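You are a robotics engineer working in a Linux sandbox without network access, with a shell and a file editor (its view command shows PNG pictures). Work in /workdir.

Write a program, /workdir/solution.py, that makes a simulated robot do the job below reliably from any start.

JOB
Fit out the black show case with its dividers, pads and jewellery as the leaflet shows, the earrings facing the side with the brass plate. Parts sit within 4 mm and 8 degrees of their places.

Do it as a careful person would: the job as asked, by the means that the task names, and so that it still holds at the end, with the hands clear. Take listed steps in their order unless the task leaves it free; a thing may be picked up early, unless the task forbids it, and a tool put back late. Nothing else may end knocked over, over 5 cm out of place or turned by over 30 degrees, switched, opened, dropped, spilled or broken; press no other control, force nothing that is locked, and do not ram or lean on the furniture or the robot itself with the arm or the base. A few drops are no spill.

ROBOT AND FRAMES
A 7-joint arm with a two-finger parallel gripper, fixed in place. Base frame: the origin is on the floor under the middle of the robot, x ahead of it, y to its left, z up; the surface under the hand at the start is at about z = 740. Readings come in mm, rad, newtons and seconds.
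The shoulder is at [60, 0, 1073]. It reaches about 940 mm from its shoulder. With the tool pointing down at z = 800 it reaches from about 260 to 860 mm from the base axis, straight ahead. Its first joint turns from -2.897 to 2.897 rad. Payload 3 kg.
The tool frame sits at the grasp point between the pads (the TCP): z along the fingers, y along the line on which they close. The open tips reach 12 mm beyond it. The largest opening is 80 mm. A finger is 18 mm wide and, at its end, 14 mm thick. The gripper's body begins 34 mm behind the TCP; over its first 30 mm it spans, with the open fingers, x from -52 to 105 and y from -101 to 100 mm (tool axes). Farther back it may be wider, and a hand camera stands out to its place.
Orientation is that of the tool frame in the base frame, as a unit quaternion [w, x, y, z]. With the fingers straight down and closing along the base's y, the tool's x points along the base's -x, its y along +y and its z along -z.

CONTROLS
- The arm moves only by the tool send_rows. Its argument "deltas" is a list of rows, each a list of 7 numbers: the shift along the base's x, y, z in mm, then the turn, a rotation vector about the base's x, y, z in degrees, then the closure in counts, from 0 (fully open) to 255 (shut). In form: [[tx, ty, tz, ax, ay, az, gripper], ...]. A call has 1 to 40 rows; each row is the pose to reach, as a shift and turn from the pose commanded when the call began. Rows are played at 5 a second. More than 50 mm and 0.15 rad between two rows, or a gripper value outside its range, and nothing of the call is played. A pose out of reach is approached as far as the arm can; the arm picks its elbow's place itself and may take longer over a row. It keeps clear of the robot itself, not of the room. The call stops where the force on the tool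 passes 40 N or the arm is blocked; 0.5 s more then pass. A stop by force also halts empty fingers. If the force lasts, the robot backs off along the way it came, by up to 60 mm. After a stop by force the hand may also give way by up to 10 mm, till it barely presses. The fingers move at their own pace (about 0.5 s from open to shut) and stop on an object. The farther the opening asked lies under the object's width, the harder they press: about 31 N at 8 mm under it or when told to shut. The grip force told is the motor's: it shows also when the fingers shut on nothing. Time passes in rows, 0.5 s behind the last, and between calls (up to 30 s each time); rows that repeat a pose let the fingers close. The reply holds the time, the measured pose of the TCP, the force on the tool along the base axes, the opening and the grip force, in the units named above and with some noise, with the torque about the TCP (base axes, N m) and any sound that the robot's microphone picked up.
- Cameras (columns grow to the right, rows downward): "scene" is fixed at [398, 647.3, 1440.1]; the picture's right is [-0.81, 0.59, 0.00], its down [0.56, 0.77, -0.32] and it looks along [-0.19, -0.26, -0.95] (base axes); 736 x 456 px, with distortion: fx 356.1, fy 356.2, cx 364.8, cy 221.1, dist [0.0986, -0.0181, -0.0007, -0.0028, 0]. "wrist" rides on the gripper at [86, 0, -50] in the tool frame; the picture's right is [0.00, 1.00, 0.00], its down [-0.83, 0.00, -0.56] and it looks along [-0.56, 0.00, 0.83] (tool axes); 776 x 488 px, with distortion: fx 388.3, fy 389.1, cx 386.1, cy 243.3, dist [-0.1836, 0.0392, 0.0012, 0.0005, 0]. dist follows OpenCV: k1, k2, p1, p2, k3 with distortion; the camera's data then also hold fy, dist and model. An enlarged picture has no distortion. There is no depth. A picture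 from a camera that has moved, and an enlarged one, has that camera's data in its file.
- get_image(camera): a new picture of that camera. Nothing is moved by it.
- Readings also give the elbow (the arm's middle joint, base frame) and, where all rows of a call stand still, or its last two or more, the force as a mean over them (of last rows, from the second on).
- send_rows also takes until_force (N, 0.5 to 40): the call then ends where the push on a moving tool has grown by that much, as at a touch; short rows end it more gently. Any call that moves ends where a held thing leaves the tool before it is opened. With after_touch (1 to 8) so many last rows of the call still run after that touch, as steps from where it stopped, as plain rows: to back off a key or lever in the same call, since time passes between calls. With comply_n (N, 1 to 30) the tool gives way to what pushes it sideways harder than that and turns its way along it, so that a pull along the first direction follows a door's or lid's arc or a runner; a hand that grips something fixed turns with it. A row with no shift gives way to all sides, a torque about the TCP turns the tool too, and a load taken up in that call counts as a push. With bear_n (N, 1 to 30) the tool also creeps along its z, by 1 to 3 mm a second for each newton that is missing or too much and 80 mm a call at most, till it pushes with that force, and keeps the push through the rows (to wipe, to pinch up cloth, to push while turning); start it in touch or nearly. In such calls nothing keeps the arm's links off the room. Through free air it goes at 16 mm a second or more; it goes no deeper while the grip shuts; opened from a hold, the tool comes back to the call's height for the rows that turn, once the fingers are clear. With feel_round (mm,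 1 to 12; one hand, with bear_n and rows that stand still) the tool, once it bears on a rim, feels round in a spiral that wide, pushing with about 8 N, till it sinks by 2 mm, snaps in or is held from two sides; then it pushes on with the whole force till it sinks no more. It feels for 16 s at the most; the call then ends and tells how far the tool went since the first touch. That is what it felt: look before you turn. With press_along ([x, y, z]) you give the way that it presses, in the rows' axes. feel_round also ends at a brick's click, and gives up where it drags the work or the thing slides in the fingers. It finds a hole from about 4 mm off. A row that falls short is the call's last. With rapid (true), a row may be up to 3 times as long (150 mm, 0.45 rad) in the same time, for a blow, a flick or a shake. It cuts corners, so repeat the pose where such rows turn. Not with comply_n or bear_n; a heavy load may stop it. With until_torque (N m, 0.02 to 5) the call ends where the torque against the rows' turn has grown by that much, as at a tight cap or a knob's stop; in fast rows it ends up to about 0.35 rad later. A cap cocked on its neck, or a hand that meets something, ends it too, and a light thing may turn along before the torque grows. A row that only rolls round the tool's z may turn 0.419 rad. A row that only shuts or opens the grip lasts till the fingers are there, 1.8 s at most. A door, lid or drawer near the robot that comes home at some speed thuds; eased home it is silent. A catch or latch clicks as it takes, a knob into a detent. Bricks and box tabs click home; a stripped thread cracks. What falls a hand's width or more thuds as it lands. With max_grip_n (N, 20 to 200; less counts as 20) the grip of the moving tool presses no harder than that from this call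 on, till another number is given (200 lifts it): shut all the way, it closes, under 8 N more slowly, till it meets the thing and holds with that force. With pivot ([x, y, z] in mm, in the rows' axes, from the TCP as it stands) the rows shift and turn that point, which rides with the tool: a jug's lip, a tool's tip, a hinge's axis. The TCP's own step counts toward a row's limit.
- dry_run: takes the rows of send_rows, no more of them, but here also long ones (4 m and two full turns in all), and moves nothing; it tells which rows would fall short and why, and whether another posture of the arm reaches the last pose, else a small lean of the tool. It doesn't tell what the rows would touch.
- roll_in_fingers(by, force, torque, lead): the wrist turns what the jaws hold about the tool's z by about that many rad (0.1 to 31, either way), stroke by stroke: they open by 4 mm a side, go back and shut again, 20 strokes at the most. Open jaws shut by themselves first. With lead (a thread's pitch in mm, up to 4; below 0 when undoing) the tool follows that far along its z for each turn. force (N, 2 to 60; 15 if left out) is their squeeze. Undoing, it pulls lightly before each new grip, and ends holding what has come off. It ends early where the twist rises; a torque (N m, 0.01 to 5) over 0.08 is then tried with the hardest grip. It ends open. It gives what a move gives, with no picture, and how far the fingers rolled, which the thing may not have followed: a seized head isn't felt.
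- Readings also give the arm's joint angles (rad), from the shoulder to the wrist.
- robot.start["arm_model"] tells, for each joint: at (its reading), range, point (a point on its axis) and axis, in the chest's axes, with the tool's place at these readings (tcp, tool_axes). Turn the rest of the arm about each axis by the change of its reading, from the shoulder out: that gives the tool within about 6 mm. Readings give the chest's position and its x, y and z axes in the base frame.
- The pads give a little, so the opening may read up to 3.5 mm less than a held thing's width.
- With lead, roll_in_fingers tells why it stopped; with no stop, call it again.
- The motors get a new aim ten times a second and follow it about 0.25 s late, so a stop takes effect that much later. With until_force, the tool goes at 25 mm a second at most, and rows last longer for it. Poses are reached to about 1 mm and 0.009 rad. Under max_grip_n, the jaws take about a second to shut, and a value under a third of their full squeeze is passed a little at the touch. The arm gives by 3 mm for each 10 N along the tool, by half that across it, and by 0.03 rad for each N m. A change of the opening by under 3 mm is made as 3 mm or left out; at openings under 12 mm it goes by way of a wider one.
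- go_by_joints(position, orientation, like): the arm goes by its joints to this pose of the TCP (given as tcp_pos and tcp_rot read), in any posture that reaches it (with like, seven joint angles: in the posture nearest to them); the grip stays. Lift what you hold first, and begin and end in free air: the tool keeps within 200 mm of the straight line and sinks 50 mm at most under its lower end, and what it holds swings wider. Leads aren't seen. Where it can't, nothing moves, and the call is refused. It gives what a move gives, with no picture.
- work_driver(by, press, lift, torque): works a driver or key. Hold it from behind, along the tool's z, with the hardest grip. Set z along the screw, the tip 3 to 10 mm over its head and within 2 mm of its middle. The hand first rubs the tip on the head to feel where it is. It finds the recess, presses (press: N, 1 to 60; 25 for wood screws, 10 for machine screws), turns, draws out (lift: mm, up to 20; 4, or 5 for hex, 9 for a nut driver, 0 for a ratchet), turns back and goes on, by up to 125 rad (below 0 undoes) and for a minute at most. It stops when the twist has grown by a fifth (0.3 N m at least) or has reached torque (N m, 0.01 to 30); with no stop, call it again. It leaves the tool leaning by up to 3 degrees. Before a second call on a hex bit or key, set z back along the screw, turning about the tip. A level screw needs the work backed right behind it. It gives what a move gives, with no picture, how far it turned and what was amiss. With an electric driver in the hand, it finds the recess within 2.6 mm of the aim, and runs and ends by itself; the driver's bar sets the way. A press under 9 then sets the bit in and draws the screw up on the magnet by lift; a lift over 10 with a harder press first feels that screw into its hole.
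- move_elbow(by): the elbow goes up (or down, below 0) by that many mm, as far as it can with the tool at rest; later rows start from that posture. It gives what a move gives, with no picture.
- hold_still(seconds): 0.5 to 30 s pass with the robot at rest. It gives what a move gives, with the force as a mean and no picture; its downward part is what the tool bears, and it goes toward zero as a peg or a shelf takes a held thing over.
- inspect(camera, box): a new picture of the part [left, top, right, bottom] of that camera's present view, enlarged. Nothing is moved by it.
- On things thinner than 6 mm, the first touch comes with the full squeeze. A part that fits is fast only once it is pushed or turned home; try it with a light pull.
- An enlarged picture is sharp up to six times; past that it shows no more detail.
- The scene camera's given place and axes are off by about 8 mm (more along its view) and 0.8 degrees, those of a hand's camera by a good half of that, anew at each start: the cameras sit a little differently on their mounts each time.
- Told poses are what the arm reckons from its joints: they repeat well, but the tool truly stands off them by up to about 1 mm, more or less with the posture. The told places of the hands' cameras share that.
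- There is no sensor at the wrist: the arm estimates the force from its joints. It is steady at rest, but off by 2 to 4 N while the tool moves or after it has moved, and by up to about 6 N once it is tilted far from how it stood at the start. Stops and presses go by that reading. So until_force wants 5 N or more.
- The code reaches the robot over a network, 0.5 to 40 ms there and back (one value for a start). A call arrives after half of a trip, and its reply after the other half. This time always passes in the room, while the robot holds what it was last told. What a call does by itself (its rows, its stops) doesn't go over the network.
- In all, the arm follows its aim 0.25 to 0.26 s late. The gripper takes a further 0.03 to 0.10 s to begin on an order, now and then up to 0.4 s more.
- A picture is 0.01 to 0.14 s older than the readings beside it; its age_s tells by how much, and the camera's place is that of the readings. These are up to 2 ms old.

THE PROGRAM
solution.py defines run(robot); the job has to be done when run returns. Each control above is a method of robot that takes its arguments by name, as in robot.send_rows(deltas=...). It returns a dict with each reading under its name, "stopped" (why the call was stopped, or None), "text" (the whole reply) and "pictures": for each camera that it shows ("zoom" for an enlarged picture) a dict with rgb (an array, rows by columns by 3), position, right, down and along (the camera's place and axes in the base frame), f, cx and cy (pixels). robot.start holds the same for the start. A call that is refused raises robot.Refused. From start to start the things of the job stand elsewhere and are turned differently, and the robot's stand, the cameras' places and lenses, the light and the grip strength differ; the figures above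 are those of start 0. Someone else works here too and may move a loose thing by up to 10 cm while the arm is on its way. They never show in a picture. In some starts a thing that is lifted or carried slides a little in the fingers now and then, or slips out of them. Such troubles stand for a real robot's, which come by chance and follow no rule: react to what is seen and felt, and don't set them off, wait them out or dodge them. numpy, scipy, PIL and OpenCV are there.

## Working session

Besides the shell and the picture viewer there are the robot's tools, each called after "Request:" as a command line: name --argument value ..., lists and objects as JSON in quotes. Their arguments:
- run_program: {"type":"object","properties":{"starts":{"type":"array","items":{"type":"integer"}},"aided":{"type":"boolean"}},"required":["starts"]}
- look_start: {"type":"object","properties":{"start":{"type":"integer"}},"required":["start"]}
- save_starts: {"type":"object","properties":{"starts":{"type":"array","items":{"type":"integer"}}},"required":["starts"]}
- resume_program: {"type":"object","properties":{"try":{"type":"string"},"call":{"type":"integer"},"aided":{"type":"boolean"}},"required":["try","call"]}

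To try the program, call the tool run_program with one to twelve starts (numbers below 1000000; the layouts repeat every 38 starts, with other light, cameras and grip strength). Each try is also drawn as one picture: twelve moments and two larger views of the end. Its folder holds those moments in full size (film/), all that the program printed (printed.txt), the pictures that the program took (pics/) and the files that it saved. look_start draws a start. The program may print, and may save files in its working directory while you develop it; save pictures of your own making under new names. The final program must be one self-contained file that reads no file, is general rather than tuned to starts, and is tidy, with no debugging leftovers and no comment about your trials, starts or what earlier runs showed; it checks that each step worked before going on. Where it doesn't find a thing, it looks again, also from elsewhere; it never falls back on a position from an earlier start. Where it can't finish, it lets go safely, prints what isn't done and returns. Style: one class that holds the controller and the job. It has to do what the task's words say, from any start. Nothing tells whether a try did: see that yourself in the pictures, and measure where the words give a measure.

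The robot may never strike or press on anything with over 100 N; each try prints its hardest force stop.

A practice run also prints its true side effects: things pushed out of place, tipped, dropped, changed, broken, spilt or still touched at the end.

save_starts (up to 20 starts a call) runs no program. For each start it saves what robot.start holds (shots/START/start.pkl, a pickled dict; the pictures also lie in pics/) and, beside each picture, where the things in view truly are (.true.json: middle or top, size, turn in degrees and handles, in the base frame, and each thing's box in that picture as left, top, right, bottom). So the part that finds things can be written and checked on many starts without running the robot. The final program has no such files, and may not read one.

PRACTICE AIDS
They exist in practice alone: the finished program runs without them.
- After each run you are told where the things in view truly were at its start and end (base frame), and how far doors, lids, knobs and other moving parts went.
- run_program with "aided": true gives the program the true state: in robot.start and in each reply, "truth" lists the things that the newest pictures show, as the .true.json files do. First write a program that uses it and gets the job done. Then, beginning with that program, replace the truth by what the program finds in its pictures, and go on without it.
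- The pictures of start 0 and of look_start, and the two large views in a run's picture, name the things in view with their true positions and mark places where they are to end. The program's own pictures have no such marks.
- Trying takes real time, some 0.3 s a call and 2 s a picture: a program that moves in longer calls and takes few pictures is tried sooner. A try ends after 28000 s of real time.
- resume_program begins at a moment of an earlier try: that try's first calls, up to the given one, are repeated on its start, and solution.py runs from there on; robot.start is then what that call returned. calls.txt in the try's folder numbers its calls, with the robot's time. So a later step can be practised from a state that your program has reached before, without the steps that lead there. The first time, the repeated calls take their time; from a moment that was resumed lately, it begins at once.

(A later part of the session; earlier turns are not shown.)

```bash
cd /workdir; cat src/a_geometry.py
```

```text
"""Fits out the black show case with dividers, pads and jewellery as its leaflet shows.

The parts are found with the hand camera, first by colour and outline and then by fitting the
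edges of their shapes. A held part and its place are measured in one picture just before the
part goes in. Lengths are in mm and angles in rad; a pose is a 4 x 4 matrix.
"""
from contextlib import suppress
from heapq import heapify, heappop, heappush
from itertools import chain, product
from types import SimpleNamespace

import cv2
import numpy as np
from scipy.ndimage import gaussian_filter1d
from scipy.optimize import least_squares
from scipy.spatial.transform import Rotation

DEG = np.pi / 180
UP = np.array([0.0, 0.0, 1.0])
TOOL_DOWN = np.diag([-1.0, 1.0, -1.0])


# ---------------------------------------------------------------- poses

def turn(vector):
    return Rotation.from_rotvec(vector).as_matrix()


def turn_vector(matrix):
    return Rotation.from_matrix(matrix[:3, :3]).as_rotvec()


def pose_of(position=(0, 0, 0), axes=np.eye(3)):
    pose = np.eye(4)
    pose[:3, :3], pose[:3, 3] = axes, position
    return pose


def flat(x, y, z, yaw=0.0):
    return pose_of((x, y, z), turn(UP * yaw))


def twist(six):
    return pose_of(six[:3], turn(six[3:6]))


def inverse(pose):
    return pose_of(-pose[:3, :3].T @ pose[:3, 3], pose[:3, :3].T)


def carry(pose, points):
    return np.asarray(points, float) @ pose[:3, :3].T + pose[:3, 3]


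def shifted(pose, shift):
    return pose_of(pose[:3, 3] + shift, pose[:3, :3])


def heading(vector):
    return np.arctan2(vector[1], vector[0])


def wrapped(angle, period=2 * np.pi):
    return (angle + period / 2) % period - period / 2


def tilt_of(pose):
    return np.arccos(np.clip(pose[2, 2], -1, 1))


def levelled(pose):
    return flat(*pose[:3, 3], heading(pose[:3, 0]))


def unit(vectors):
    return vectors / (np.linalg.norm(vectors, axis=-1, keepdims=True) + 1e-12)


def swing(start, end):
    """The rotation vector of the shortest turn from one direction to another."""
    axis = np.cross(start, end)
    return unit(axis) * np.arctan2(np.linalg.norm(axis), np.dot(start, end))


def backed_off(tool, distance):
    """A pose of the tool above this one, from which both jaws pass a thing alike."""
    return shifted(tool, distance * unit(UP - tool[:3, 1] * tool[2, 1]))


def tool_axes(yaw, lean=0.0):
    """Fingers down with the camera looking towards yaw; a lean swings the tips that way."""
    return turn(UP * yaw) @ turn([0, -lean, 0]) @ TOOL_DOWN


# ---------------------------------------------------------------- shapes
# A solid is a row [normal, offset] for each of its faces. An edge sample is a row of its
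# point, its tangent and the normals of the two faces that meet there.

def box(low, high):
    return np.c_[np.vstack([np.eye(3), -np.eye(3)]), np.r_[high, -np.array(low, float)]]


def prism(radius, bottom, top):
    angles = np.arange(12) * np.pi / 6
    walls = np.c_[np.cos(angles), np.sin(angles), np.zeros(12), np.full(12, radius)]
    return np.vstack([walls, [0, 0, 1, top], [0, 0, -1, -bottom]])


def line(start, end, normal, other, spacing=4.0):
    start, end = np.array(start, float), np.array(end, float)
    count = max(2, round(np.linalg.norm(end - start) / spacing))
    steps = (np.arange(count)[:, None] + 0.5) / count
    return np.c_[start + (end - start) * steps,
                 np.tile(np.r_[unit(end - start), normal, other], (count, 1))]


def box_edges(low, high, spacing=4.0, foot=True):
    corners, edges = np.array([low, high], float), []
    for along, first, second in product(range(3), (0, 1), (0, 1)):
        a, b = [axis for axis in range(3) if axis != along]
        if b == 2 and second == 0 and not foot:
            continue
        start, end = corners[0].copy(), corners[1].copy()
        start[a] = end[a] = corners[first, a]
        start[b] = end[b] = corners[second, b]
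        trim = (end - start) * 0.08 if end[along] - start[along] < 12 else unit(end - start)
        edges.append(line(start + trim, end - trim, np.eye(3)[a] * (2 * first - 1),
                          np.eye(3)[b] * (2 * second - 1), spacing))
    return np.vstack(edges)


def rectangle(half_x, half_y, frame, spacing):
    """The edges of a rectangle that is drawn on the frame's plane."""
    corners = carry(frame, [(x * half_x, y * half_y, 0) for x, y in ((-1, -1), (1, -1), (1, 1), (-1, 1))])
    return np.vstack([line(corners[k - 1], corners[k], frame[:3, 2], frame[:3, 2], spacing) for k in range(4)])


def circle(radius, z, normal, other, count=36):
    """Normals are given as (outward, upward)."""
    angles = np.arange(count) * 2 * np.pi / count
    out = np.c_[np.cos(angles), np.sin(angles), np.zeros(count)]
    return np.c_[out * radius + UP * z, np.cross(UP, out),
                 out * normal[0] + UP * normal[1], out * other[0] + UP * other[1]]


def cone_outline(cone, eye):
    """The two lines along which a cone (radius, z, radius, z) is seen to end."""
    r0, z0, r1, z1 = cone
    reach = (r0 + (r1 - r0) * (eye[2] - z0) / (z1 - z0)) / max(np.hypot(*eye[:2]), 1e-6)
    edges = [np.zeros((0, 12))]
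    for side in (1, -1) if abs(reach) < 0.9 else ():
        angle = heading(eye) + side * np.arccos(reach)
        out = np.array([np.cos(angle), np.sin(angle), 0])
        edges.append(line(out * r0 + UP * z0, out * r1 + UP * z1, unit(eye), unit(eye), 2.5))
    return np.vstack(edges)


def shape(kind, half, height, solids, edges, cones=(), turns=1, outline=None, bore=0.0):
    """The origin is under the middle of the foot.

    turns counts the yaws that look alike (0 for a band); the outline is what shows from above.
    """
    outline = rectangle(*half, flat(0, 0, height), 3) if outline is None else outline
    return SimpleNamespace(kind=kind, half=np.array(half, float), height=height, middle=UP * height / 2,
                           thin=half[1] < 3, solids=solids, edges=np.vstack(edges), cones=cones, turns=turns,
                           outline=outline, bore=bore)


def case_shape():
    (x, y), (a, b), top = CASE_OUTER, CASE_INNER, CASE_HEIGHT
    solids, edges = [box((-x, -y, 0), (x, y, CASE_FLOOR))], []
    slots = [(s * a, 0, (s, 0, 0)) for s in (1, -1)]
    slots += [(q * PITCH / 2, s * b, (0, s, 0)) for s, q in product((1, -1), repeat=2)]
    for s in (1, -1):
        solids += [box((min(s * a, s * x), -y, 0), (max(s * a, s * x), y, top)),
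                   box((-x, min(s * b, s * y), 0), (x, max(s * b, s * y), top))]
        edges += [line((3 - x, s * y, top), (x - 3, s * y, top), UP, UP),
                  line((s * x, 3 - y, top), (s * x, y - 3, top), UP, UP)]
        for u, v in ((3 - a, -45), (-35, 35), (45, a - 3)):
            edges.append(line((u, s * b, top), (v, s * b, top), (0, -s, 0), (0, -s, 0)))
        for u, v in ((3 - b, -5), (5, b - 3)):
            edges.append(line((s * a, u, top), (s * a, v, top), (-s, 0, 0), (-s, 0, 0)))
    for u, v, out in slots:
        mouth, out = np.array([u, v, top]), np.array(out, float)
        side = np.cross(UP, out)
        edges.append(line(mouth + 3.9 * out - side, mouth + 3.9 * out + side, UP, UP))
        edges += [line(mouth + s * side + out, mouth + s * side + 3 * out, UP, UP)
                  for s in (2.3, -2.3)]
    return shape("case", CASE_OUTER, top, solids, edges, turns=2)


def divider_shape(kind, half, notches):
    low, high = (-half, -2, 0), (half, 2, DIVIDER_HEIGHT)
    edges = box_edges(low, high, 3.0)
    for x in notches:
        edges = edges[np.abs(edges[:, 0] - x) > 4.5]
    ends = [line((s * half, -1.2, high[2]), (s * half, 1.2, high[2]), UP, (s, 0, 0), 0.4)
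            for s in (1, -1)]
    return shape(kind, (half, 2), DIVIDER_HEIGHT, [box(low, high)], [edges, *ends], turns=2)


def pad_shape(kind, height, solids, edges, cones=(), turns=4):
    low, high = (-PAD_HALF, -PAD_HALF, 2.0), (PAD_HALF, PAD_HALF, PAD_TOP)
    return shape(kind, (PAD_HALF, PAD_HALF), height, [box(low, high), *solids],
                 [box_edges(low, high, 3.0), *edges], cones, turns,
                 rectangle(PAD_HALF, PAD_HALF, flat(0, 0, PAD_TOP), 3))


def cream_shape():
    bars = [((-27, a, PAD_TOP), (27, b, 19)) for a, b in ((1.42, 9.95), (-9.95, -1.42))]
    return pad_shape("cream", 19, [box(*bar) for bar in bars],
                     [box_edges(*bar, 3.0, foot=False) for bar in bars], turns=2)


def band_shape(kind, inner, lip, outer, height):
    top = [circle(lip, height, (0, 1), (0, 1)), circle(inner, height, (0, 1), (0, 1))]
    foot = [circle(inner, 0, (-1, 0), (-1, 0))] + [circle(outer, 0, (1, 0), (1, 0))] * (lip == outer)
    return shape(kind, (outer, outer), height, [prism(outer, 0, height)], top + foot, turns=0,
                 outline=np.vstack(top), bore=inner)


def card_shape():
    """The earrings hang on the side of -y."""
    low, high = (-25, -1, 0), (25, 1, 64)
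    ends = [line((s * 25, -0.6, z), (s * 25, 0.6, z), UP * (z - 1) / 63, (s, 0, 0), 0.3)
            for s, z in product((1, -1), (0, 64))]
    return shape("card", (25, 1), 64, [box(low, high)], [box_edges(low, high, 3.0), *ends])


def slab_shape(kind, half_x, half_y, height):
    low, high = (-half_x, -half_y, 0), (half_x, half_y, height)
    return shape(kind, (half_x, half_y), height, [box(low, high)], [box_edges(low, high, foot=False)], turns=2)


def card_holder_shape():
    bars = [((-124.8, a, 0), (124.8, b, 14)) for a, b in ((1.5, 18), (-18, -1.5))]
    return shape("card holder", (124.8, 18), 14, [box(*bar) for bar in bars],
                 [box_edges(*bar) for bar in bars], turns=2)


def board_shape():
    cloth = rectangle(415.8, 165.8, flat(0, 0, BOARD_HEIGHT), 8)
    return shape("board", (420, 170), BOARD_HEIGHT, [box((-420, -170, 0), (420, 170, BOARD_HEIGHT))],
                 [cloth], turns=2, outline=cloth)


def leaflet_shape():
    sheet = pose_of((0, 0, 136), turn([60 * DEG, 0, 0]))
    wedge = np.vstack([box((-212, -80, 0), (212, 110, 268)), [*sheet[:3, 2], sheet[:3, 2] @ sheet[:3, 3]]])
    return shape("leaflet", (210, 80), 268, [wedge],
                 [rectangle(210, 150.5, sheet, 10), rectangle(49, 33.5, sheet @ flat(100.7, -104.5, 0), 5)])


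CASE_OUTER, CASE_INNER, CASE_HEIGHT, CASE_FLOOR = (128.85, 88.85), (117.95, 77.95), 30.0, 6.0
PITCH, DIVIDER_HEIGHT, PAD_HALF, PAD_TOP = 80.0, 22.0, 37.33, 5.4
TABLE_Z, BOARD_HEIGHT = 740.0, 9.0

CASE = case_shape()
LONG = divider_shape("long", 121.35, (-PITCH / 2, PITCH / 2))
SHORT = divider_shape("short", 81.4, ())
NOTCHES = {"long": [(x, 0, z) for x, z in product((-40, 40), (15, 18))], "short": [(0, 0, 4), (0, 0, 7)]}
CREAM = cream_shape()
BLUE = pad_shape("blue", 41.5, [prism(7.6, PAD_TOP, 31), prism(5.5, 31, 41.5)],
                 [circle(4.05, 41.5, (0, 1), (0, 1), 10)], [(7.6, 8, 7.6, 30), (7.25, 32, 4.4, 40.5)])
RED = pad_shape("red", 38.3, [prism(23.9, PAD_TOP, 33.2), prism(21, 33.2, 38.3)],
                [circle(23.9, 33.2, (0.7, 0.7), (1, 0)), circle(19.9, 38.3, (0, 1), (0, 1))],
                [(23.9, 8, 23.9, 32)])
RING = band_shape("ring", 8.8, 11.1, 11.1, 8.8)
BANGLE = band_shape("bangle", 25.3, 27.1, 29.3, 11.8)
CARD = card_shape()
DIVIDER_HOLDER = slab_shape("divider holder", 55, 47, 12)
CARD_HOLDER = card_holder_shape()
BOARD = board_shape()
LEAFLET = leaflet_shape()


def laid_flat(form):
    """The slab that a thin shape makes when it lies, and the shape's pose in the slab's axes."""
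    slab = slab_shape("lying " + form.kind, form.half[0], form.height / 2, 2 * form.half[1])
    return slab, pose_of((0, -form.height / 2, form.half[1]), turn([-np.pi / 2, 0, 0]))


def on_edge(quarters):
    """The level floor under a card that is turned by so many quarters in its plane, in the card's axes."""
    axes = turn([0, quarters * np.pi / 2, 0])
    return pose_of(CARD.middle - (32, 25)[quarters % 2] * axes[:, 2], axes)


def upended(form):
    return pose_of(form.height * UP, turn([np.pi, 0, 0]))


def alike(form, pose, other):
    """The pose that shows the shape as this one does and is turned most like the other."""
    yaw = heading((inverse(pose) @ other)[:3, 0])
    pitch = 2 * np.pi / (form.turns or 3600)
    return pose @ flat(0, 0, 0, round(yaw / pitch) * pitch)


def mistakable(form, pose):
    """The poses of a shape that its outline alone doesn't tell from this one."""
    axes = {"cream": [UP], "card": [(0, 1, 0)]}.get(form.kind, [])
    return [pose] + [pose @ pose_of(form.middle, turn(np.multiply(axis, np.pi / 2))) @ pose_of(-form.middle)
                     for axis in axes]


def placed(solid, pose, grow=0.0):
    normals = solid[:, :3] @ pose[:3, :3].T
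    return np.c_[normals, solid[:, 3] + normals @ pose[:3, 3] + grow]


def joined(form, others):
    """A shape together with the tops of others, each given with its pose in the first one's axes."""
    edges, solids = [form.edges], list(form.solids)
    for other, pose in others:
        turned = (other.edges.reshape(-1, 4, 3) @ pose[:3, :3].T).reshape(-1, 12)
        turned[:, :3] += pose[:3, 3]
        edges.append(turned[other.edges[:, 2] == other.height])
        solids += [placed(solid, pose) for solid in other.solids]
    return shape(form.kind, form.half, form.height, solids, edges)


def gap(points, solids):
    """How far the points stay outside of all the solids; below zero where one is inside."""
    return min(((points @ s[:, :3].T - s[:, 3]).max(1).min() for s in solids), default=np.inf)


def floor_under(points, solids):
    """The height at which points that come straight down first meet one of the solids."""
    heights = [-np.inf]
    for solid in solids:
        roof = solid[solid[:, 2] > 0.1]
        tops = ((roof[:, 3] - points[:, :2] @ roof[:, :2].T) / roof[:, 2]).min(1)
        heights += list(tops[(np.c_[points[:, :2], tops - 0.1] @ solid[:, :3].T <= solid[:, 3]).all(1)])
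    return max(heights)


def hidden(eye, points, solids):
    """Which points have one of the solids between them and the eye."""
    rays, covered = points - eye, np.zeros(len(points), bool)
    for solid in solids:
        rate = rays @ solid[:, :3].T + 1e-9
        at = (solid[:, 3] - solid[:, :3] @ eye) / rate
        enter = np.where(rate < 0, at, 0).max(1)
        covered |= (enter < np.where(rate > 0, at, 1).min(1)) & (enter < 1)
    return covered


# ---------------------------------------------------------------- the hand, in the tool's axes

def finger_boxes(opening):
    boxes = []
    for x, thick, back, front in ((9, 14.5, -9, 12), (10, 22, -22, -9), (12, 30, -36, -22)):
        near, far = opening / 2, opening / 2 + thick
        boxes += [((-x, near, back), (x, far, front)), ((-x, -far, back), (x, -near, front))]
    return boxes


def skin(low, high, spacing):
    """Points all over the outside of a box."""
    grid = np.meshgrid(*[np.linspace(a, b, int((b - a) / spacing) + 2) for a, b in zip(low, high)])
    points = np.stack(grid, -1).reshape(-1, 3)
    return points[((points == low) | (points == high)).any(1)]


HAND_BODY = np.vstack([skin((-52, -101, -110), (52, 101, -34), 12),
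                       skin((52, -45, -110), (105, 45, -34), 12),
                       skin((-70, -70, -280), (70, 70, -110), 35)])
SCOOPED = 66 * DEG
LEANS = np.array([0, 8, -8, 16, -16, 24, -24, 32, -32, 40, -40]) * DEG


def finger_points(opening):
    return np.vstack([skin(low, high, 3.5 if high[2] > 0 else 6) for low, high in finger_boxes(opening)])


def grips(yaws, width, tips, offsets=(0,), stiffness=1.0, drop=0.0, slack=0.0, skews=(0,), cost=0.0, frame=np.eye(4)):
    """Ways to hold a shape: poses of the tool in its axes, with the fingertips down to a height.

    With a skew the jaws come down askew and turn the thing as they shut. For a shape that
    doesn't stand on its foot, frame is the level floor under it.
    """
    found = []
    for yaw, offset, lean, skew in product(yaws, offsets, LEANS, np.array(skews) * DEG):
        axes = tool_axes(yaw * DEG, lean)
        touch = carry(flat(0, 0, 0, yaw * DEG), (-offset, 0, tips + 4 * np.cos(lean) + 9 * abs(np.sin(lean))))
        pose = pose_of(touch - 8 * axes[:, 2], axes)
        found.append(SimpleNamespace(pose=frame @ pose, approach=frame @ flat(0, 0, 0, skew) @ pose, width=width,
                                     span=(width + 18 * abs(np.sin(skew))) / np.cos(skew) + slack, drop=drop,
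                                     cost=cost + stiffness * (lean / (16 * DEG)) ** 2 + drop / 3 + 30 * abs(skew)))
    return found


# Dividers are held off their middle, so that the camera sees their near end. Round the ends of
# a cream pad's bars the fingers don't fit into its cell, so it is let go a little above its seat.
ALL_ROUND = range(0, 360, 15)
GRIPS = {
    "long": grips((0, 180), 4, 10, (52,), 3) + grips((0, 180), 4, 12, (25, 52, 80, 102), 3, cost=6),
    "short": grips((0, 180), 4, 10, (15,), 3) + grips((0, 180), 4, 12, (-15, 15, 40, 62), 3, cost=6),
    "cream": grips((0, 180), 19.9, 7.5, skews=(0, 20, -20)) + grips((90, 270), 54, 11, drop=14),
    "blue": grips(ALL_ROUND, 15.2, 13),
    "red": grips(ALL_ROUND, 47.8, 20),
    "bangle": grips(ALL_ROUND, 57, 4, stiffness=3) + grips(ALL_ROUND, 57, 7, stiffness=3, cost=8),
    "ring": grips(ALL_ROUND, 22.2, 1.8, stiffness=3) + grips(ALL_ROUND, 22.2, 4, stiffness=3, cost=8),
    "card": grips((0, 180), 2, 55, slack=8) + grips((0, 180), 2, 55, (-17, 17), slack=8, cost=6),
    "turned card": [grip for quarters, tips in ((1, 41), (2, 55), (3, 41))
                    for grip in grips((0, 180), 2, tips, (0, -17, 17), slack=8, frame=on_edge(quarters))],
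    "card holder": grips((0, 180), 36, 3, range(-105, 106, 15)),
    "fallen divider": [grip for tips, offset in product((1, 2.2), range(-60, 61, 20))
                       for grip in grips((0, 180), DIVIDER_HEIGHT, tips, (offset,), 3,
                                         cost=4 * tips + abs(offset) / 30, frame=inverse(laid_flat(LONG)[1]))],
    "earrings": grips((0, 180), 32, 1.8, stiffness=3, frame=inverse(laid_flat(CARD)[1]) @ flat(0, 3.5, 0)),
}


def steering(start, goal, axis):
    """Level poses that turn on the spot, run straight along their x or y axis and turn again."""
    shift = (goal - start)[:3, 3] * (1, 1, 0)
    first = wrapped(heading(shift) - heading(start[:3, axis]), np.pi)
    last = wrapped(heading(goal[:3, 0]) - heading(start[:3, 0]) - first)
    keys = np.array([(0, 0), (0, first), (1, first), (1, first + last)])
    paces = np.array([np.linalg.norm(shift) / 10, 1 / 0.1])
    return [start] + [shifted(start @ flat(0, 0, 0, yaw), k * shift) for a, b in zip(keys, keys[1:])
                      for k, yaw in np.linspace(a, b, int(np.abs(b - a) @ paces) + 2)[1:]]


def scooping(card, grip):
    """The stages by which one open jaw goes under the edge of a fallen card and tips it up into a grip.

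    A stage is the card's slope and the tool's pose as a function of its tilt. Also returns the
    card's pose at the end.
    """
    tool = card @ grip.pose
    length = 2 * (carry(inverse(grip.pose), CARD.middle)[2] - 3)
    out, side, first = unit(-tool[:3, 2] * (1, 1, 0)), np.sign(tool[2, 1]), -np.arcsin(tool[2, 2])
    hinge, foot = np.cross(UP, out), carry(tool, (0, -side, 3 + length))

    def stage(slope, slid, depth=5.0):
        def pose(tilt):
            axes = turn(hinge * tilt) @ tool_axes(heading(out) + side * np.pi / 2)
            edge = foot - slid * out + turn(-hinge * slope) @ out * length
            return pose_of(edge + axes @ (0, side * 39.5, depth - 12), axes)
        return slope, pose

    stages = [stage(first, slid) for slid in (-8, -4, -1, 2)]
    stages += [stage(first + k * (SCOOPED - first), 4 + min(50 * k, 14)) for k in np.linspace(0, 1, 20) ** 1.7]
    stages += [stage(SCOOPED, 18, depth) for depth in (7.5, 10)]
    risen = stage(SCOOPED, 18, 9)[1](np.pi / 2 - SCOOPED) @ flat(0, -side * 38.5, 0) @ inverse(grip.pose)
    return stages, risen


# ---------------------------------------------------------------- the leaflet's steps

def step(form, colour, x, y, z, mouth, yaw=0.0, drop=0.0, play=0.35, sag=0.0):
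    """A part's seat in the case's axes; the brass plate is at -y.

    The part meets what guides it mouth above its seat, and is let go drop above it. In the
    fingers it may hang lower by sag without that showing.
    """
    return SimpleNamespace(form=form, colour=colour, seat=flat(x, y, CASE_FLOOR + z, yaw),
                           mouth=mouth, drop=drop, play=play, sag=sag)


RIM = CASE_HEIGHT - CASE_FLOOR
STEPS = (
    step(LONG, "pale wood", 0, 0, 0, RIM, play=0.27),
    *[step(SHORT, "pale wood", x, 0, 0, RIM, 90 * DEG, play=0.27) for x in (-40, 40)],
    *[step(CREAM, "cream", x, 40, 0, RIM) for x in (-80, 0, 80)],
    step(BLUE, "blue", -80, -40, 0, RIM),
    step(RED, "red", 0, -40, 0, RIM),
    step(BLUE, "blue", 80, -40, 0, RIM),
    step(BANGLE, "silver", 0, -40, PAD_TOP, RED.height - PAD_TOP, drop=14.5, play=0.7),
    step(RING, "gold", -80, -40, PAD_TOP, BLUE.height - PAD_TOP, drop=2, play=0.4),
    step(BANGLE, "gold", 0, -40, PAD_TOP + 12, RED.height - PAD_TOP - 12, drop=2.5, play=0.7),
    step(RING, "silver", 80, -40, PAD_TOP, BLUE.height - PAD_TOP, drop=2, play=0.4),
    *[step(CARD, colour, x, 40, 7, CREAM.height - 7, play=0.25, sag=5)
      for colour, x in (("black", 0), ("teal", 80), ("pink", -80))],
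)

# Where the camera is aimed to see the whole board, given from the case as the robot sees it.
SURVEY = ((0, -100), (290, -100), (-290, -100))
WIDER_SURVEY = ((420, 30), (140, -190), (-140, -190), (-420, 30), (0, 20))
```

```bash
cd /workdir; cat src/b_vision.py; cat w/dev.py w/build.py w/main.py w/main_d.py w/b.sh w/ed.py
```

```text
# ---------------------------------------------------------------- pictures and edge fits

# The logarithms of red / green and green / blue, each with its span, and the range of green.
COLOURS = {
    "cloth": ((0.26, 0.13), (0.16, 0.12), (0, 0.55)),
    "cream": ((0.09, 0.1), (0.15, 0.11), (0.42, 2)),
    "blue": ((-0.15, 0.25), (-0.5, 0.28), (0, 2)),
    "red": ((1.05, 0.45), (-0.15, 0.28), (0, 2)),
    "wood": ((0.3, 0.13), (0.46, 0.16), (0, 2)),
    "pale wood": ((0.18, 0.14), (0.31, 0.13), (0.36, 2)),
    "brass": ((0.4, 0.25), (0.85, 0.65), (0, 2)),
    "gold": ((0.25, 0.35), (1.1, 0.75), (0, 2)),
    "silver": ((0.05, 0.12), (0.03, 0.12), (0.2, 2)),
    "pink": ((0.45, 0.25), (-0.12, 0.17), (0, 2)),
    "black": ((0.07, 0.13), (0.04, 0.12), (0, 0.42)),
    "teal": ((-0.87, 0.5), (0.06, 0.25), (0, 2)),
}
CLOTH = np.array([0.395, 0.3, 0.253])


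def project(view, points):
    """Pixels of points given in the camera's axes."""
    depth = np.maximum(points[..., 2], 1)
    x, y = points[..., 0] / depth, points[..., 1] / depth
    k1, k2, p1, p2, k3 = view.dist
    r = np.minimum(x * x + y * y, 3)
    gain = 1 + r * (k1 + r * (k2 + r * k3))
    return np.stack([x * gain + 2 * p1 * x * y + p2 * (r + 2 * x * x),
                     y * gain + p1 * (r + 2 * y * y) + 2 * p2 * x * y], -1) * view.focal + view.centre


def sample(image, pixels, kind=cv2.INTER_LINEAR):
    pixels = pixels.astype(np.float32)
    return cv2.remap(image, pixels[..., 0], pixels[..., 1], kind, borderMode=cv2.BORDER_REPLICATE)


def in_sight(view, points, blockers=(), border=4):
    """Which points of the base frame lie in the picture with nothing in front of them."""
    local = carry(inverse(view.camera), points)
    pixels, size = project(view, local), np.array(view.image.shape[1::-1])
    seen = (local[:, 2] > 15) & ((pixels > border) & (pixels < size - border)).all(1)
    seen[seen] = ~hidden(view.camera[:3, 3], points[seen], [*view.fingers, *blockers])
    return seen


def visible_edges(view, form, pose, blockers):
    eye = carry(inverse(pose), view.camera[:3, 3])
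    edges = np.vstack([form.edges, *[cone_outline(cone, eye) for cone in form.cones]])
    towards = unit(eye - edges[:, :3])
    away, facing = np.sort([(edges[:, 6:9] * towards).sum(1), (edges[:, 9:] * towards).sum(1)], 0)
    # An edge shows as part of the outline, or between two faces that are both well in view.
    seen = ((away < 0) & (facing > 0) | (away > 0.15)) & (np.abs((edges[:, 3:6] * towards).sum(1)) < 0.985)
    if form.bore:
        at_top = edges[:, :2] + towards[:, :2] * (form.height - edges[:, 2:3]) / towards[:, 2:]
        seen &= (np.hypot(*edges[:, :2].T) > form.bore + 0.1) | (np.hypot(*at_top.T) < form.bore + 0.01)
    edges, own = edges[seen], [placed(solid, pose, -0.5) for solid in form.solids if not form.bore]
    return edges[in_sight(view, carry(pose, edges[:, :3]), [*own, *blockers])]


def find_edges(view, to_camera, edges, reach):
    """Seeks a step in colour up to reach pixels across each sample.

    Returns where it is, which way it runs, how clear it is and how long the sample shows.
    """
    pixels = project(view, carry(to_camera, edges[:, :3]))
    ahead = project(view, carry(to_camera, edges[:, :3] + 0.1 * edges[:, 3:6])) - pixels
    along = unit(ahead)
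    across = np.c_[-along[:, 1], along[:, 0]]
    offsets = np.arange(-reach - 3, reach + 3.1, 0.5)
    rays = pixels[:, None] + across[:, None] * offsets[:, None]
    profile = np.mean([sample(view.image, rays + k * along[:, None], cv2.INTER_CUBIC)
                       for k in (-2, -1, 0, 1, 2)], 0)
    slope = 2 * gaussian_filter1d(profile, 1.6, axis=1, order=1)
    size = np.linalg.norm(slope, axis=2)
    contrast = np.linalg.norm(slope / (gaussian_filter1d(profile, 3, axis=1) + 0.06), axis=2)
    peaks = (size[:, 1:-1] > size[:, :-2]) & (size[:, 1:-1] >= size[:, 2:])
    merit = peaks * (np.abs(offsets[1:-1]) <= reach) * np.minimum(contrast[:, 1:-1], 0.25)
    merit *= np.exp(-(offsets[1:-1] / reach) ** 2)
    rows, best = np.arange(len(edges)), merit.argmax(1) + 1
    before, at, after = size[rows, best - 1], size[rows, best], size[rows, best + 1]
    offset = offsets[best] + np.clip(0.25 * (before - after) / (before - 2 * at + after - 1e-9), -1, 1)
    clear = np.clip((contrast[rows, best] - 0.03) / 0.08, 0, 1) * (merit.max(1) > 0)
    return pixels + across * offset[:, None], across, clear, np.linalg.norm(ahead, axis=1)


def fit_edges(views, samples, model, spread, reaches, start=0.0):
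    """Finds the numbers x, expected within spread of zero, that lay the samples on the edges seen.

    model(x) gives the shape's pose in each view's camera, samples(x) its visible samples there.
    Returns x and the share of the samples that lie on an edge.
    """
    spread, x, support = np.array(spread, float), np.zeros(len(spread)) + start, 0.0
    for reach in reaches:
        sets = samples(x)
        if sum(len(edges) for edges in sets) < 12:
            return x, 0.0
        found = [find_edges(view, to_camera, edges, reach) if len(edges) else None
                 for view, to_camera, edges in zip(views, model(x), sets)]

        def misses(numbers):
            return np.concatenate([((project(view, carry(to_camera, edges[:, :3])) - hit[0]) * hit[1]).sum(1)
                                   for view, to_camera, edges, hit in zip(views, model(numbers), sets, found)
                                   if hit])

        clear, length = (np.concatenate([hit[k] for hit in found if hit]) for k in (2, 3))
        clear, miss = clear * length / length.mean(), misses(x)
        slopes = np.array([(misses(x + nudge) - miss) * 1e3 for nudge in np.diag(spread) * 1e-3]).T
        step = np.zeros(len(x))
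        for _ in range(6):
            weight = clear / (1 + ((miss + slopes @ step) / (0.3 * reach)) ** 2) ** 2 * 4 / reach
            step = -np.linalg.solve(slopes.T @ (slopes * weight[:, None]) + np.eye(len(x)),
                                    slopes.T @ (weight * miss) + x / spread)
        x = x + step * spread
        support = np.mean(clear * np.exp(-((miss + slopes @ step) / 1.2) ** 2))
    return x, support


def fit_pose(views, form, pose, spread, reaches, blockers=(), pivot=None, start=0.0):
    """Fits a shape near a pose; spread holds for shifts along and turns about the pivot's axes."""
    pivot = pose @ pose_of(form.middle) if pivot is None else pivot
    rest, eyes = inverse(pivot) @ pose, [inverse(view.camera) for view in views]

    def moved(x):
        return pivot @ twist(x) @ rest

    x, support = fit_edges(views, lambda x: [visible_edges(v, form, moved(x), blockers) for v in views],
                           lambda x: [eye @ moved(x) for eye in eyes], spread, reaches, start)
    return moved(x), support


def edge_field(colours, blur=0.0):
    """The edges of a picture as vectors of twice their angle, up to one long."""
    colours = cv2.GaussianBlur(colours, (0, 0), blur) if blur else colours
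    dx, dy = (cv2.Sobel(np.log(colours + 0.06), -1, *order) / 8 for order in ((1, 0), (0, 1)))
    field = np.dstack([(dx * dx - dy * dy).sum(2), 2 * (dx * dy).sum(2)])
    return -field / ((dx * dx + dy * dy).sum(2) + 0.07 ** 2)[..., None]


def best_fit(views, form, starts, spread, reaches, blockers=(), pivot=None, draws=2000):
    """Rates many poses scattered round the starts, fits the most likely ones and keeps the best."""
    nudges = np.random.default_rng(0).uniform(-1.4, 1.4, (draws, 6)) * spread
    turns, fits = Rotation.from_rotvec(nudges[:, 3:]).as_matrix(), []
    fields = [cv2.GaussianBlur(view.field, (0, 0), reaches[0] / 4) for view in views]
    for start in starts:
        about, rating = start @ pose_of(form.middle) if pivot is None else pivot, np.zeros(draws)
        for view, field in zip(views, fields):
            edges = visible_edges(view, form, start, blockers)
            edges = edges[::len(edges) // 150 + 1]
            ends = carry(inverse(about) @ start, np.vstack([edges[:, :3], edges[:, :3] + edges[:, 3:6]]))
            for some in np.array_split(np.arange(draws), draws // 250) if len(edges) else ():
                moved = ends @ turns[some].transpose(0, 2, 1) + nudges[some, None, :3]
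                pixels, ahead = np.split(project(view, carry(inverse(view.camera) @ about, moved)), 2, 1)
                (u, v), found = unit(ahead - pixels).transpose(2, 0, 1), sample(field, pixels)
                agreement = found[..., 0] * (u * u - v * v) + found[..., 1] * 2 * u * v
                rating[some] += agreement @ np.linalg.norm(ahead - pixels, axis=2).mean(0)
        fits += [fit_pose(views, form, start, spread, reaches, blockers, pivot, nudge)
                 for nudge in (0.0, *nudges[np.argsort(-rating)[:5]])]
    return max(fits, key=lambda fit: fit[1])


def plan_view(view, z, step, blockers=()):
    """The picture laid out on a level plane: its colours, its edges and where it is known."""
    eye, along = view.camera[:3, 3], view.camera[:3, 2]
    distance = (z - eye[2]) / min(along[2], -0.6)
    frame = flat(*(eye + along * distance)[:2], z, heading(view.camera[:3, 0]))
    half = np.array([1.15, 0.8]) * distance
    u, v = np.meshgrid(*[np.arange(-h, h, step) for h in half])
    points = carry(frame, np.stack([u, v, 0 * u], -1))
    known = in_sight(view, points[::3, ::3].reshape(-1, 3), blockers).reshape(u[::3, ::3].shape)
    known = np.repeat(np.repeat(known, 3, 0), 3, 1)[:u.shape[0], :u.shape[1]].astype(np.float32)
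    smooth = cv2.GaussianBlur(view.image, (0, 0), 0.4 + 100 * step / distance)
    colours = sample(smooth, project(view, carry(inverse(view.camera), points)))
    return SimpleNamespace(colours=colours, field=edge_field(colours) * known[..., None], known=known,
                           corner=frame @ flat(*-half, 0))


def search(view, form, floor, colour, count, blockers=()):
    """The most likely places of a shape that stands on a level floor, as (score, pose).

    A place scores for edges along the shape's outline, and for the colour just within it only.
    """
    size = np.hypot(*form.half)
    step = 0.33 * np.sqrt(size)
    edges = form.outline
    plan = plan_view(view, floor + edges[0, 2], step, blockers)
    paint = (tint(plan.colours, colour) * plan.known).astype(np.float32) if colour else 0 * plan.known
    layers, reach = (*plan.field.transpose(2, 0, 1), plan.known, paint), int(size / step) + 5
    best, best_yaw = np.full(paint.shape, -9, np.float32), np.zeros(paint.shape)
    for yaw in np.arange(0, 2 * np.pi / form.turns, 1.6 * step / size) if form.turns else [0.0]:
        points, tangents = edges[:, :3] @ turn(UP * yaw).T / step, edges[:, 3:6] @ turn(UP * yaw).T
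        angles, inward = 2 * heading(tangents.T), 2.2 * np.cross(UP, tangents)
        kernels = np.zeros((4, 2 * reach + 1, 2 * reach + 1), np.float32)
        for layer, offset, weights in ((0, 0, np.cos(angles)), (1, 0, np.sin(angles)), (2, 0, 1),
                                       (3, inward, 1), (3, -inward, -1)):
            cells = np.round(points + offset).astype(int) + reach
            np.add.at(kernels[layer], (cells[:, 1], cells[:, 0]), weights / len(edges))
        cosine, sine, seen, painted = (cv2.filter2D(layer, -1, kernel, borderType=cv2.BORDER_CONSTANT)
                                       for layer, kernel in zip(layers, kernels))
        score = (cosine + sine + painted) / np.maximum(seen, 0.8)
        best_yaw[score > best] = yaw
        best = np.maximum(best, score)
    found = []
    for _ in range(count):
        row, column = np.unravel_index(best.argmax(), best.shape)
        yaw = best_yaw[row, column]
        found.append((best[row, column], plan.corner @ flat(column * step, row * step, -edges[0, 2], yaw)))
        taken = cv2.boxPoints(((float(column), float(row)), tuple((2 * form.half + 10) / step), yaw / DEG))
        cv2.fillConvexPoly(best, taken.astype(np.int32), -9)
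    return found


def tint(colours, name):
    """How well the colours, given as red, green and blue, match the named one: from 0 to 1."""
    red, green, blue = np.moveaxis(np.log(colours + 0.02), -1, 0)
    (warm, warm_span), (yellow, yellow_span), (darkest, lightest) = COLOURS[name]
    match = np.exp(-((red - green - warm) / warm_span) ** 4 - ((green - blue - yellow) / yellow_span) ** 4)
    return match * (colours[..., 1] >= darkest) * (colours[..., 1] <= lightest)


def colours_at(views, points, blockers=()):
    """The colours that the views show at points of the base frame, one row for each sight."""
    colours = [sample(view.image, project(view, carry(inverse(view.camera), points))[None])[0]
               [in_sight(view, points, blockers)] for view in views]
    return np.vstack([np.zeros((0, 3)), *colours])


def find_case(view, guesses=(), blockers=()):
    """The pose of the case in a picture and how well its edges fit there."""
    places = search(view, CASE, TABLE_Z + BOARD_HEIGHT, "black", 2, blockers)
    return best_fit([view], CASE, [*guesses, *[pose for _, pose in places]], (10, 10, 9, 0.01, 0.01, 0.025),
                    (6, 4, 3, 2), blockers, draws=4000)


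def calibrate(views, sightings, mount):
    """Fits the camera's place on the hand and the level pose of the case that the views show.

    The sightings are the poses of the case in the first of the views.
    """
    spread = np.array([6, 6, 6, 0.008, 0.008, 0.008, 15, 15, 8, 0.05])
    case = levelled(sightings[0])
    rim = CASE.edges[::12, :3]
    marks = [project(view, carry(inverse(view.camera) @ alike(CASE, pose, case), rim))
             for view, pose in zip(views, sightings)]

    def model(x):
        return [inverse(view.tool @ mount @ twist(x[:6])) @ case @ flat(*x[6:]) for view in views]

    def misses(x):
        return np.r_[x / spread, np.ravel([project(view, carry(to_camera, rim)) - mark
                                           for view, to_camera, mark in zip(views, model(x), marks)]) / 3]

    x = least_squares(misses, np.zeros(10), x_scale=spread, loss="soft_l1").x
    mount, case = mount @ twist(x[:6]), case @ flat(*x[6:])
    for view in views:
        view.camera = view.tool @ mount
    edges = [visible_edges(view, CASE, case, ()) for view in views]
    x, support = fit_edges(views, lambda _: edges, model, spread, (6, 4, 3, 2))
    return mount @ twist(x[:6]), case @ flat(*x[6:]), support


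# ======== development harness
import pickle,base64,time,traceback
np.set_printoptions(precision=2,suppress=True,linewidth=200)
_F=open('dev.txt','w',buffering=1); say=print
def print(*a,**k): say(*a,file=_F)
class Counting:
    def __init__(s,robot,n0): s.r=robot; s.start=robot.start; s.Refused=robot.Refused; s.n=n0; s.t=robot.start.get('t',0); s.pic=0; s.truth=robot.start.get('truth')
    def __getattr__(s,k):
        f=getattr(s.r,k)
        def g(**kw):
            s.n+=1; r=f(**kw); s.t=r.get('t',s.t); s.q=r.get('joint angles',getattr(s,'q',None))
            if k=='get_image': s.pic+=1; s.truth=r.get('truth')
            if k=='send_rows' and (r['stopped'] or 'out of reach' in r['text']): print('   ! call',s.n,str(r['stopped']).replace('the force on the tool changed by as much as was asked; the commanded pose now lies on the row\'s line, as far along as the tool got','touch'),'F',r['force'],'open',r['grip_width'],'at',r['tcp_pos'],'' if r['stopped'] else r['text'][:300])
            if k=='send_rows' and ('sound' in r['text'] or 'thud' in r['text'] or 'click' in r['text']): print('   ! sound',s.n,[l for l in r['text'].split('\n') if 'sound' in l or 'thud' in l or 'click' in l])
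            if k=='dry_run' and 'fall short' in r['text'] and VERBOSE>1: print('   dry',r['text'][:200])
            return r
        return g
def state_of(s):
    return dict(gain=s.gain,mount=s.mount,told=s.told_mount,aim=s.aim,grip=s.grip,table_z=s.table_z,middle=s.middle,facing=s.facing,poses=[(x.pose,x.seat) for x in s.things],astray=[(x.astray,x.last) for x in s.things],held=None if s.held is None else [x is s.held for x in s.things].index(True),hold=s.hold,gripped=s.gripped,home=s.holder_home)
def set_state(s,d):
    s.mount,s.told_mount,s.aim,s.grip,s.table_z,s.middle,s.facing,s.hold,s.holder_home=[d[k] for k in 'mount told aim grip table_z middle facing hold home'.split()]
    for x,(p,q) in zip(s.things,d['poses']): x.pose,x.seat=p,q
    for x,(p,q) in zip(s.things,d.get('astray',[])): x.astray,x.last=p,q
    s.gain=d.get('gain',s.gain); s.gripped=d.get('gripped'); s.held=None if d['held'] is None else s.things[d['held']]
def brief(x):
    if isinstance(x,SimpleNamespace):
        if hasattr(x,'name'): return x.name
        if hasattr(x,'image'): return 'view%d'%x.n
        if hasattr(x,'mouth'): return '%s/%s'%(x.form.kind,x.colour)
        if hasattr(x,'take'): return 'plan(c%.1f lean %.0f/%.0f yaw %.0f/%.0f open %.0f%s)'%(x.cost,tilt_of(x.take@pose_of(axes=TOOL_DOWN))/DEG,tilt_of(x.put@pose_of(axes=TOOL_DOWN))/DEG,heading(-x.take[:3,0])/DEG,heading(-x.put[:3,0])/DEG,x.opening,' drop%.0f'%x.drop*(x.drop>0))
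        return 'ns'
    if isinstance(x,np.ndarray) and x.shape==(4,4): return 'P(%.1f %.1f %.1f y%.2f t%.1f)'%(*x[:3,3],heading(x[:3,0])/DEG,tilt_of(x)/DEG)
    if isinstance(x,(list,tuple)): return '['+','.join(brief(y) for y in x[:4])+']'
    if isinstance(x,(float,np.floating)): return '%.3g'%x
    return str(x)
def run(robot):
    R=Counting(robot,RESUME[0] if RESUME else 0)
    if RESUME:
        R.start=dict(pickle.loads(base64.b64decode(RESUME[3])),**{k:robot.start[k] for k in ('tcp_pos','tcp_rot','force','grip_width','stopped','elbow','joint angles')})
    s=ShowCaseFitter(R); LOG={'views':[],'fits':[],'steps':{}}; t0=time.time(); sup=[]
    if RESUME: set_state(s,pickle.loads(base64.b64decode(RESUME[2])))
    look=s.look
    def lk():
        v=look(); v.n=len(LOG['views']); LOG['views'].append(dict(call=R.n,q=R.q,truth=R.truth,state=state_of(s),jpg=cv2.imencode('.jpg',((v.image/s.gain)[...,::-1]*255+.5).clip(0,255).astype(np.uint8),[cv2.IMWRITE_JPEG_QUALITY,97,cv2.IMWRITE_JPEG_SAMPLING_FACTOR,cv2.IMWRITE_JPEG_SAMPLING_FACTOR_444])[1] if KEEP else None,**{k:getattr(v,k) for k in ('tool','camera','focal','centre','dist','fingers')})); return v
    s.look=lk
    bf=globals()['best_fit']
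    def bfit(views,form,*a,**k):
        r=bf(views,form,*a,**k); LOG['fits'].append(([v.n for v in views],form.kind,r[0],r[1])); sup.append('%s:%.2f'%(form.kind[:4],r[1])); return r
    globals()['best_fit']=bfit
    def wrap(name,always):
        f=getattr(s,name)
        def g(*a,**k):
            if name=='fit_part':
                i=[x is a[0] for x in STEPS].index(True); LOG['steps'].setdefault(i,(R.n,state_of(s))); print('== step',i,brief(a[0]),'call',R.n,'t %.0f real %.0f'%(R.t,time.time()-t0))
            n=len(sup); r=f(*a,**k)
            if always or r is None or r is False:
                extra=''
                if name=='refit_held': extra=brief(pose_of(axes=TOOL_DOWN)@s.hold)
                if name=='take': extra='open %.1f'%s.opening
                if name=='insert': extra='F %s'%s.force
                print('  ',name,*[brief(x) for x in a if not isinstance(x,list)][:2],'->',brief(r),' '.join(sup[n:][-6:]),extra,'v%d'%(len(LOG['views'])-1))
            return r
        g.__name__=name; setattr(s,name,g)
    for name in LOUD.split():
        if hasattr(s,name): wrap(name,True)
    for name in 'fit_part travel view_of refit refit_case refit_held refit_base is_there examine seek_case take line_up'.split():
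        if name not in LOUD.split(): wrap(name,False)
    s.dev=lambda *a: print('     ',*[brief(x) if not (isinstance(x,np.ndarray) and x.shape!=(4,4)) else str(x.ravel()) for x in a])
    try: main(s,RESUME[1] if RESUME else None)
    except Exception as e: traceback.print_exc(file=_F); say('EXC',repr(e))
    finally:
        print('end t %.0f real %.0f'%(R.t,time.time()-t0)); say('seated',sum(p.seat is not None for p in s.parts),'real %.0f'%(time.time()-t0))
        LOG['start']={k:(v if k!='pictures' else {'wrist':{a:b for a,b in v['wrist'].items() if a!='rgb'}}) for k,v in R.start.items() if k not in ('text','truth')}
        pickle.dump(LOG,open('log.pkl','wb'))
import sys,glob,pickle,base64,argparse
a=argparse.ArgumentParser(); a.add_argument('--resume',nargs=2); a.add_argument('--loud',default='examine plan take line_up insert check_seat'); a.add_argument('--main',default='w/main.py'); a.add_argument('--final',action='store_true'); a.add_argument('-v',type=int,default=1); a.add_argument('--nokeep',action='store_true')
a=a.parse_args()
src=''.join(open(f).read() for f in sorted(glob.glob('/workdir/src/*.py')))
if not a.final:
    res=None
    if a.resume:
        L=pickle.load(open(f'/workdir/runs/{a.resume[0]}/log.pkl','rb')); r=a.resume[1].split(':'); i=int(r[0]); n,st=L['steps'][i] if len(r)==1 else (L['views'][int(r[1])]['call'],L['views'][int(r[1])]['state'])
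        res=(n,i,base64.b64encode(pickle.dumps(st)).decode(),base64.b64encode(pickle.dumps(L['start'])).decode()); print('resume',a.resume[0],'call',n)
    src+=f'\nRESUME={res!r}\nLOUD={a.loud!r}\nVERBOSE={a.v}\nKEEP={not a.nokeep}\n'+open('/workdir/w/dev.py').read()+open('/workdir/'+a.main).read()
compile(src,'solution.py','exec'); open('/workdir/solution.py','w').write(src)
def main(s,first):
    if first is None: s.do_job()
    else: s.fit_out(first); s.retreat()
# drop tests: lets go of parts on purpose, early in the carry, to practise the recovery
def main(s,first):
    rng=np.random.default_rng(int(abs(s.tool[0,3]*7+s.mount[0,3]*1000+s.robot.start['pictures']['wrist']['f']*1000))%100000 if SEED is None else SEED)
    st=SimpleNamespace(left=None,count={},on=False)
    follow=s.follow; put_in=s.put_in
    def fol(poses,**o):
        if st.on and st.left is not None and s.held is not None:
            if len(poses)>st.left:
                k=int(st.left); part=poses[:k+2]; rows=s.rows(part)
                for r in rows[k:]: r[6]=int(np.clip(255*(1-(s.opening+9)/80),0,255))
                s.note(s.robot.send_rows(deltas=rows)); s.aim=s.tool; st.left=None
                print('DROP',s.held.name,'row',k,'at',s.tool[:3,3],'call',s.robot.n); st.item=s.held
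                s.note(s.robot.send_rows(deltas=s.rows([s.aim]*2))); return False
            st.left-=len(poses)
        return follow(poses,**o)
    def pin(step,plan):
        i=[x is step for x in STEPS].index(True)
        st.on=True
        if st.count.get(i,0)<REPEAT and step.form.kind in KINDS and rng.random()<KINDS[step.form.kind]: st.left=rng.integers(*DROP_ROWS)
        st.count[i]=st.count.get(i,0)+1
        r=put_in(step,plan); st.on=False; st.left=None; return r
    s.follow=fol; s.put_in=pin
    ex=s.examine
    def examine(item):
        was=item.astray; v=ex(item)
        if was or item.astray:
            key={'red':'drum'}.get(item.form.kind,item.form.kind)
            ts=[t for t in s.robot.truth or [] if key in t['name'].replace('earring','') and (item.form.turns in (2,4) or item.colour in t['name'])]
            c=carry(item.pose,item.form.middle) if item.pose is not None else item.last
            t=min(ts,key=lambda t:np.linalg.norm(c-t['centre'])) if ts else None
            print('  STRAY',item.name,'found' if v else 'MISSING',c,'tilt %.0f'%(tilt_of(item.pose)/DEG if v else -1),'board',carry(inverse(s.board.pose),c).round(),'truth',t and (t['centre'],t['yaw'],t['tilt'],t['foot_top_z']))
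        return v
    s.examine=examine
    if first is None: print('prepare',s.prepare(),[x.name for x in s.things if x.pose is None])
    for step in STEPS[first or 0:LAST]:
        if step.seat[2,3]>CASE_FLOOR and not any(p.seat is not None and p.form.half[0]==PAD_HALF and np.hypot(*(p.seat-step.seat)[:2,3])<10 for p in s.parts): continue
        if not s.fit_part(step):
            say('FAILED',step.form.kind,step.colour); print('FAILED',step.form.kind,step.colour)
            if s.held: s.let_go(40)
            if STOP or step.form is not CARD: break
            for p in s.parts:
                if p.astray and p.seat is None: p.astray=False; p.colour='gone'; p.pose=p.pose if p.pose is not None else flat(0,-2000,0)
    if s.holder_home is not None: say('home',s.slide_card_holder([np.zeros(3)]))
    s.survey(SURVEY[:1])
COLOURS['gone']=((9,.1),(9,.1),(2,3))
SEED=None; DROP_ROWS=(7,14); LAST=16; REPEAT=1; STOP=False
KINDS={"card":1,"long":.5,"short":.4}
#!/bin/bash
grep -v -E "^      (held|miss|insert|pad|elbow)|touch F|   travel .*False|line_up.*None|put_in.*True" $1/dev.txt | sed -E 's/( [a-z]{3,4}:[0-9.]+)+//g; s/plan\(c([0-9.]+)[^)]*\)/c\1/; s/ +/ /g' | cut -c1-170
def sub(path,a,b,n=1):
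    path='/workdir/src/'+{'a':'a_geometry.py','b':'b_vision.py','c':'c_arm.py','d':'d_find.py','e':'e_job.py'}.get(path,path)
    s=open(path).read(); assert s.count(a)>=1,(path,a); open(path,'w').write(s.replace(a,b) if n==0 else s.replace(a,b,n))
def method(path,name,text):
    import re
    path='/workdir/src/'+{'a':'a_geometry.py','b':'b_vision.py','c':'c_arm.py','d':'d_find.py','e':'e_job.py'}.get(path,path)
    s=open(path).read(); m=re.search(r'^( *)def %s\('%name,s,re.M); ind=m.group(1)
    e=re.compile(r'\n\n+(?= {0,%d}\S)'%len(ind)).search(s,m.end())
    end=e.start()+1 if e else len(s)
    open(path,'w').write(s[:m.start()]+(text.strip('\n')+'\n' if text.strip() else '')+s[end+(0 if text.strip() else 1):])
```

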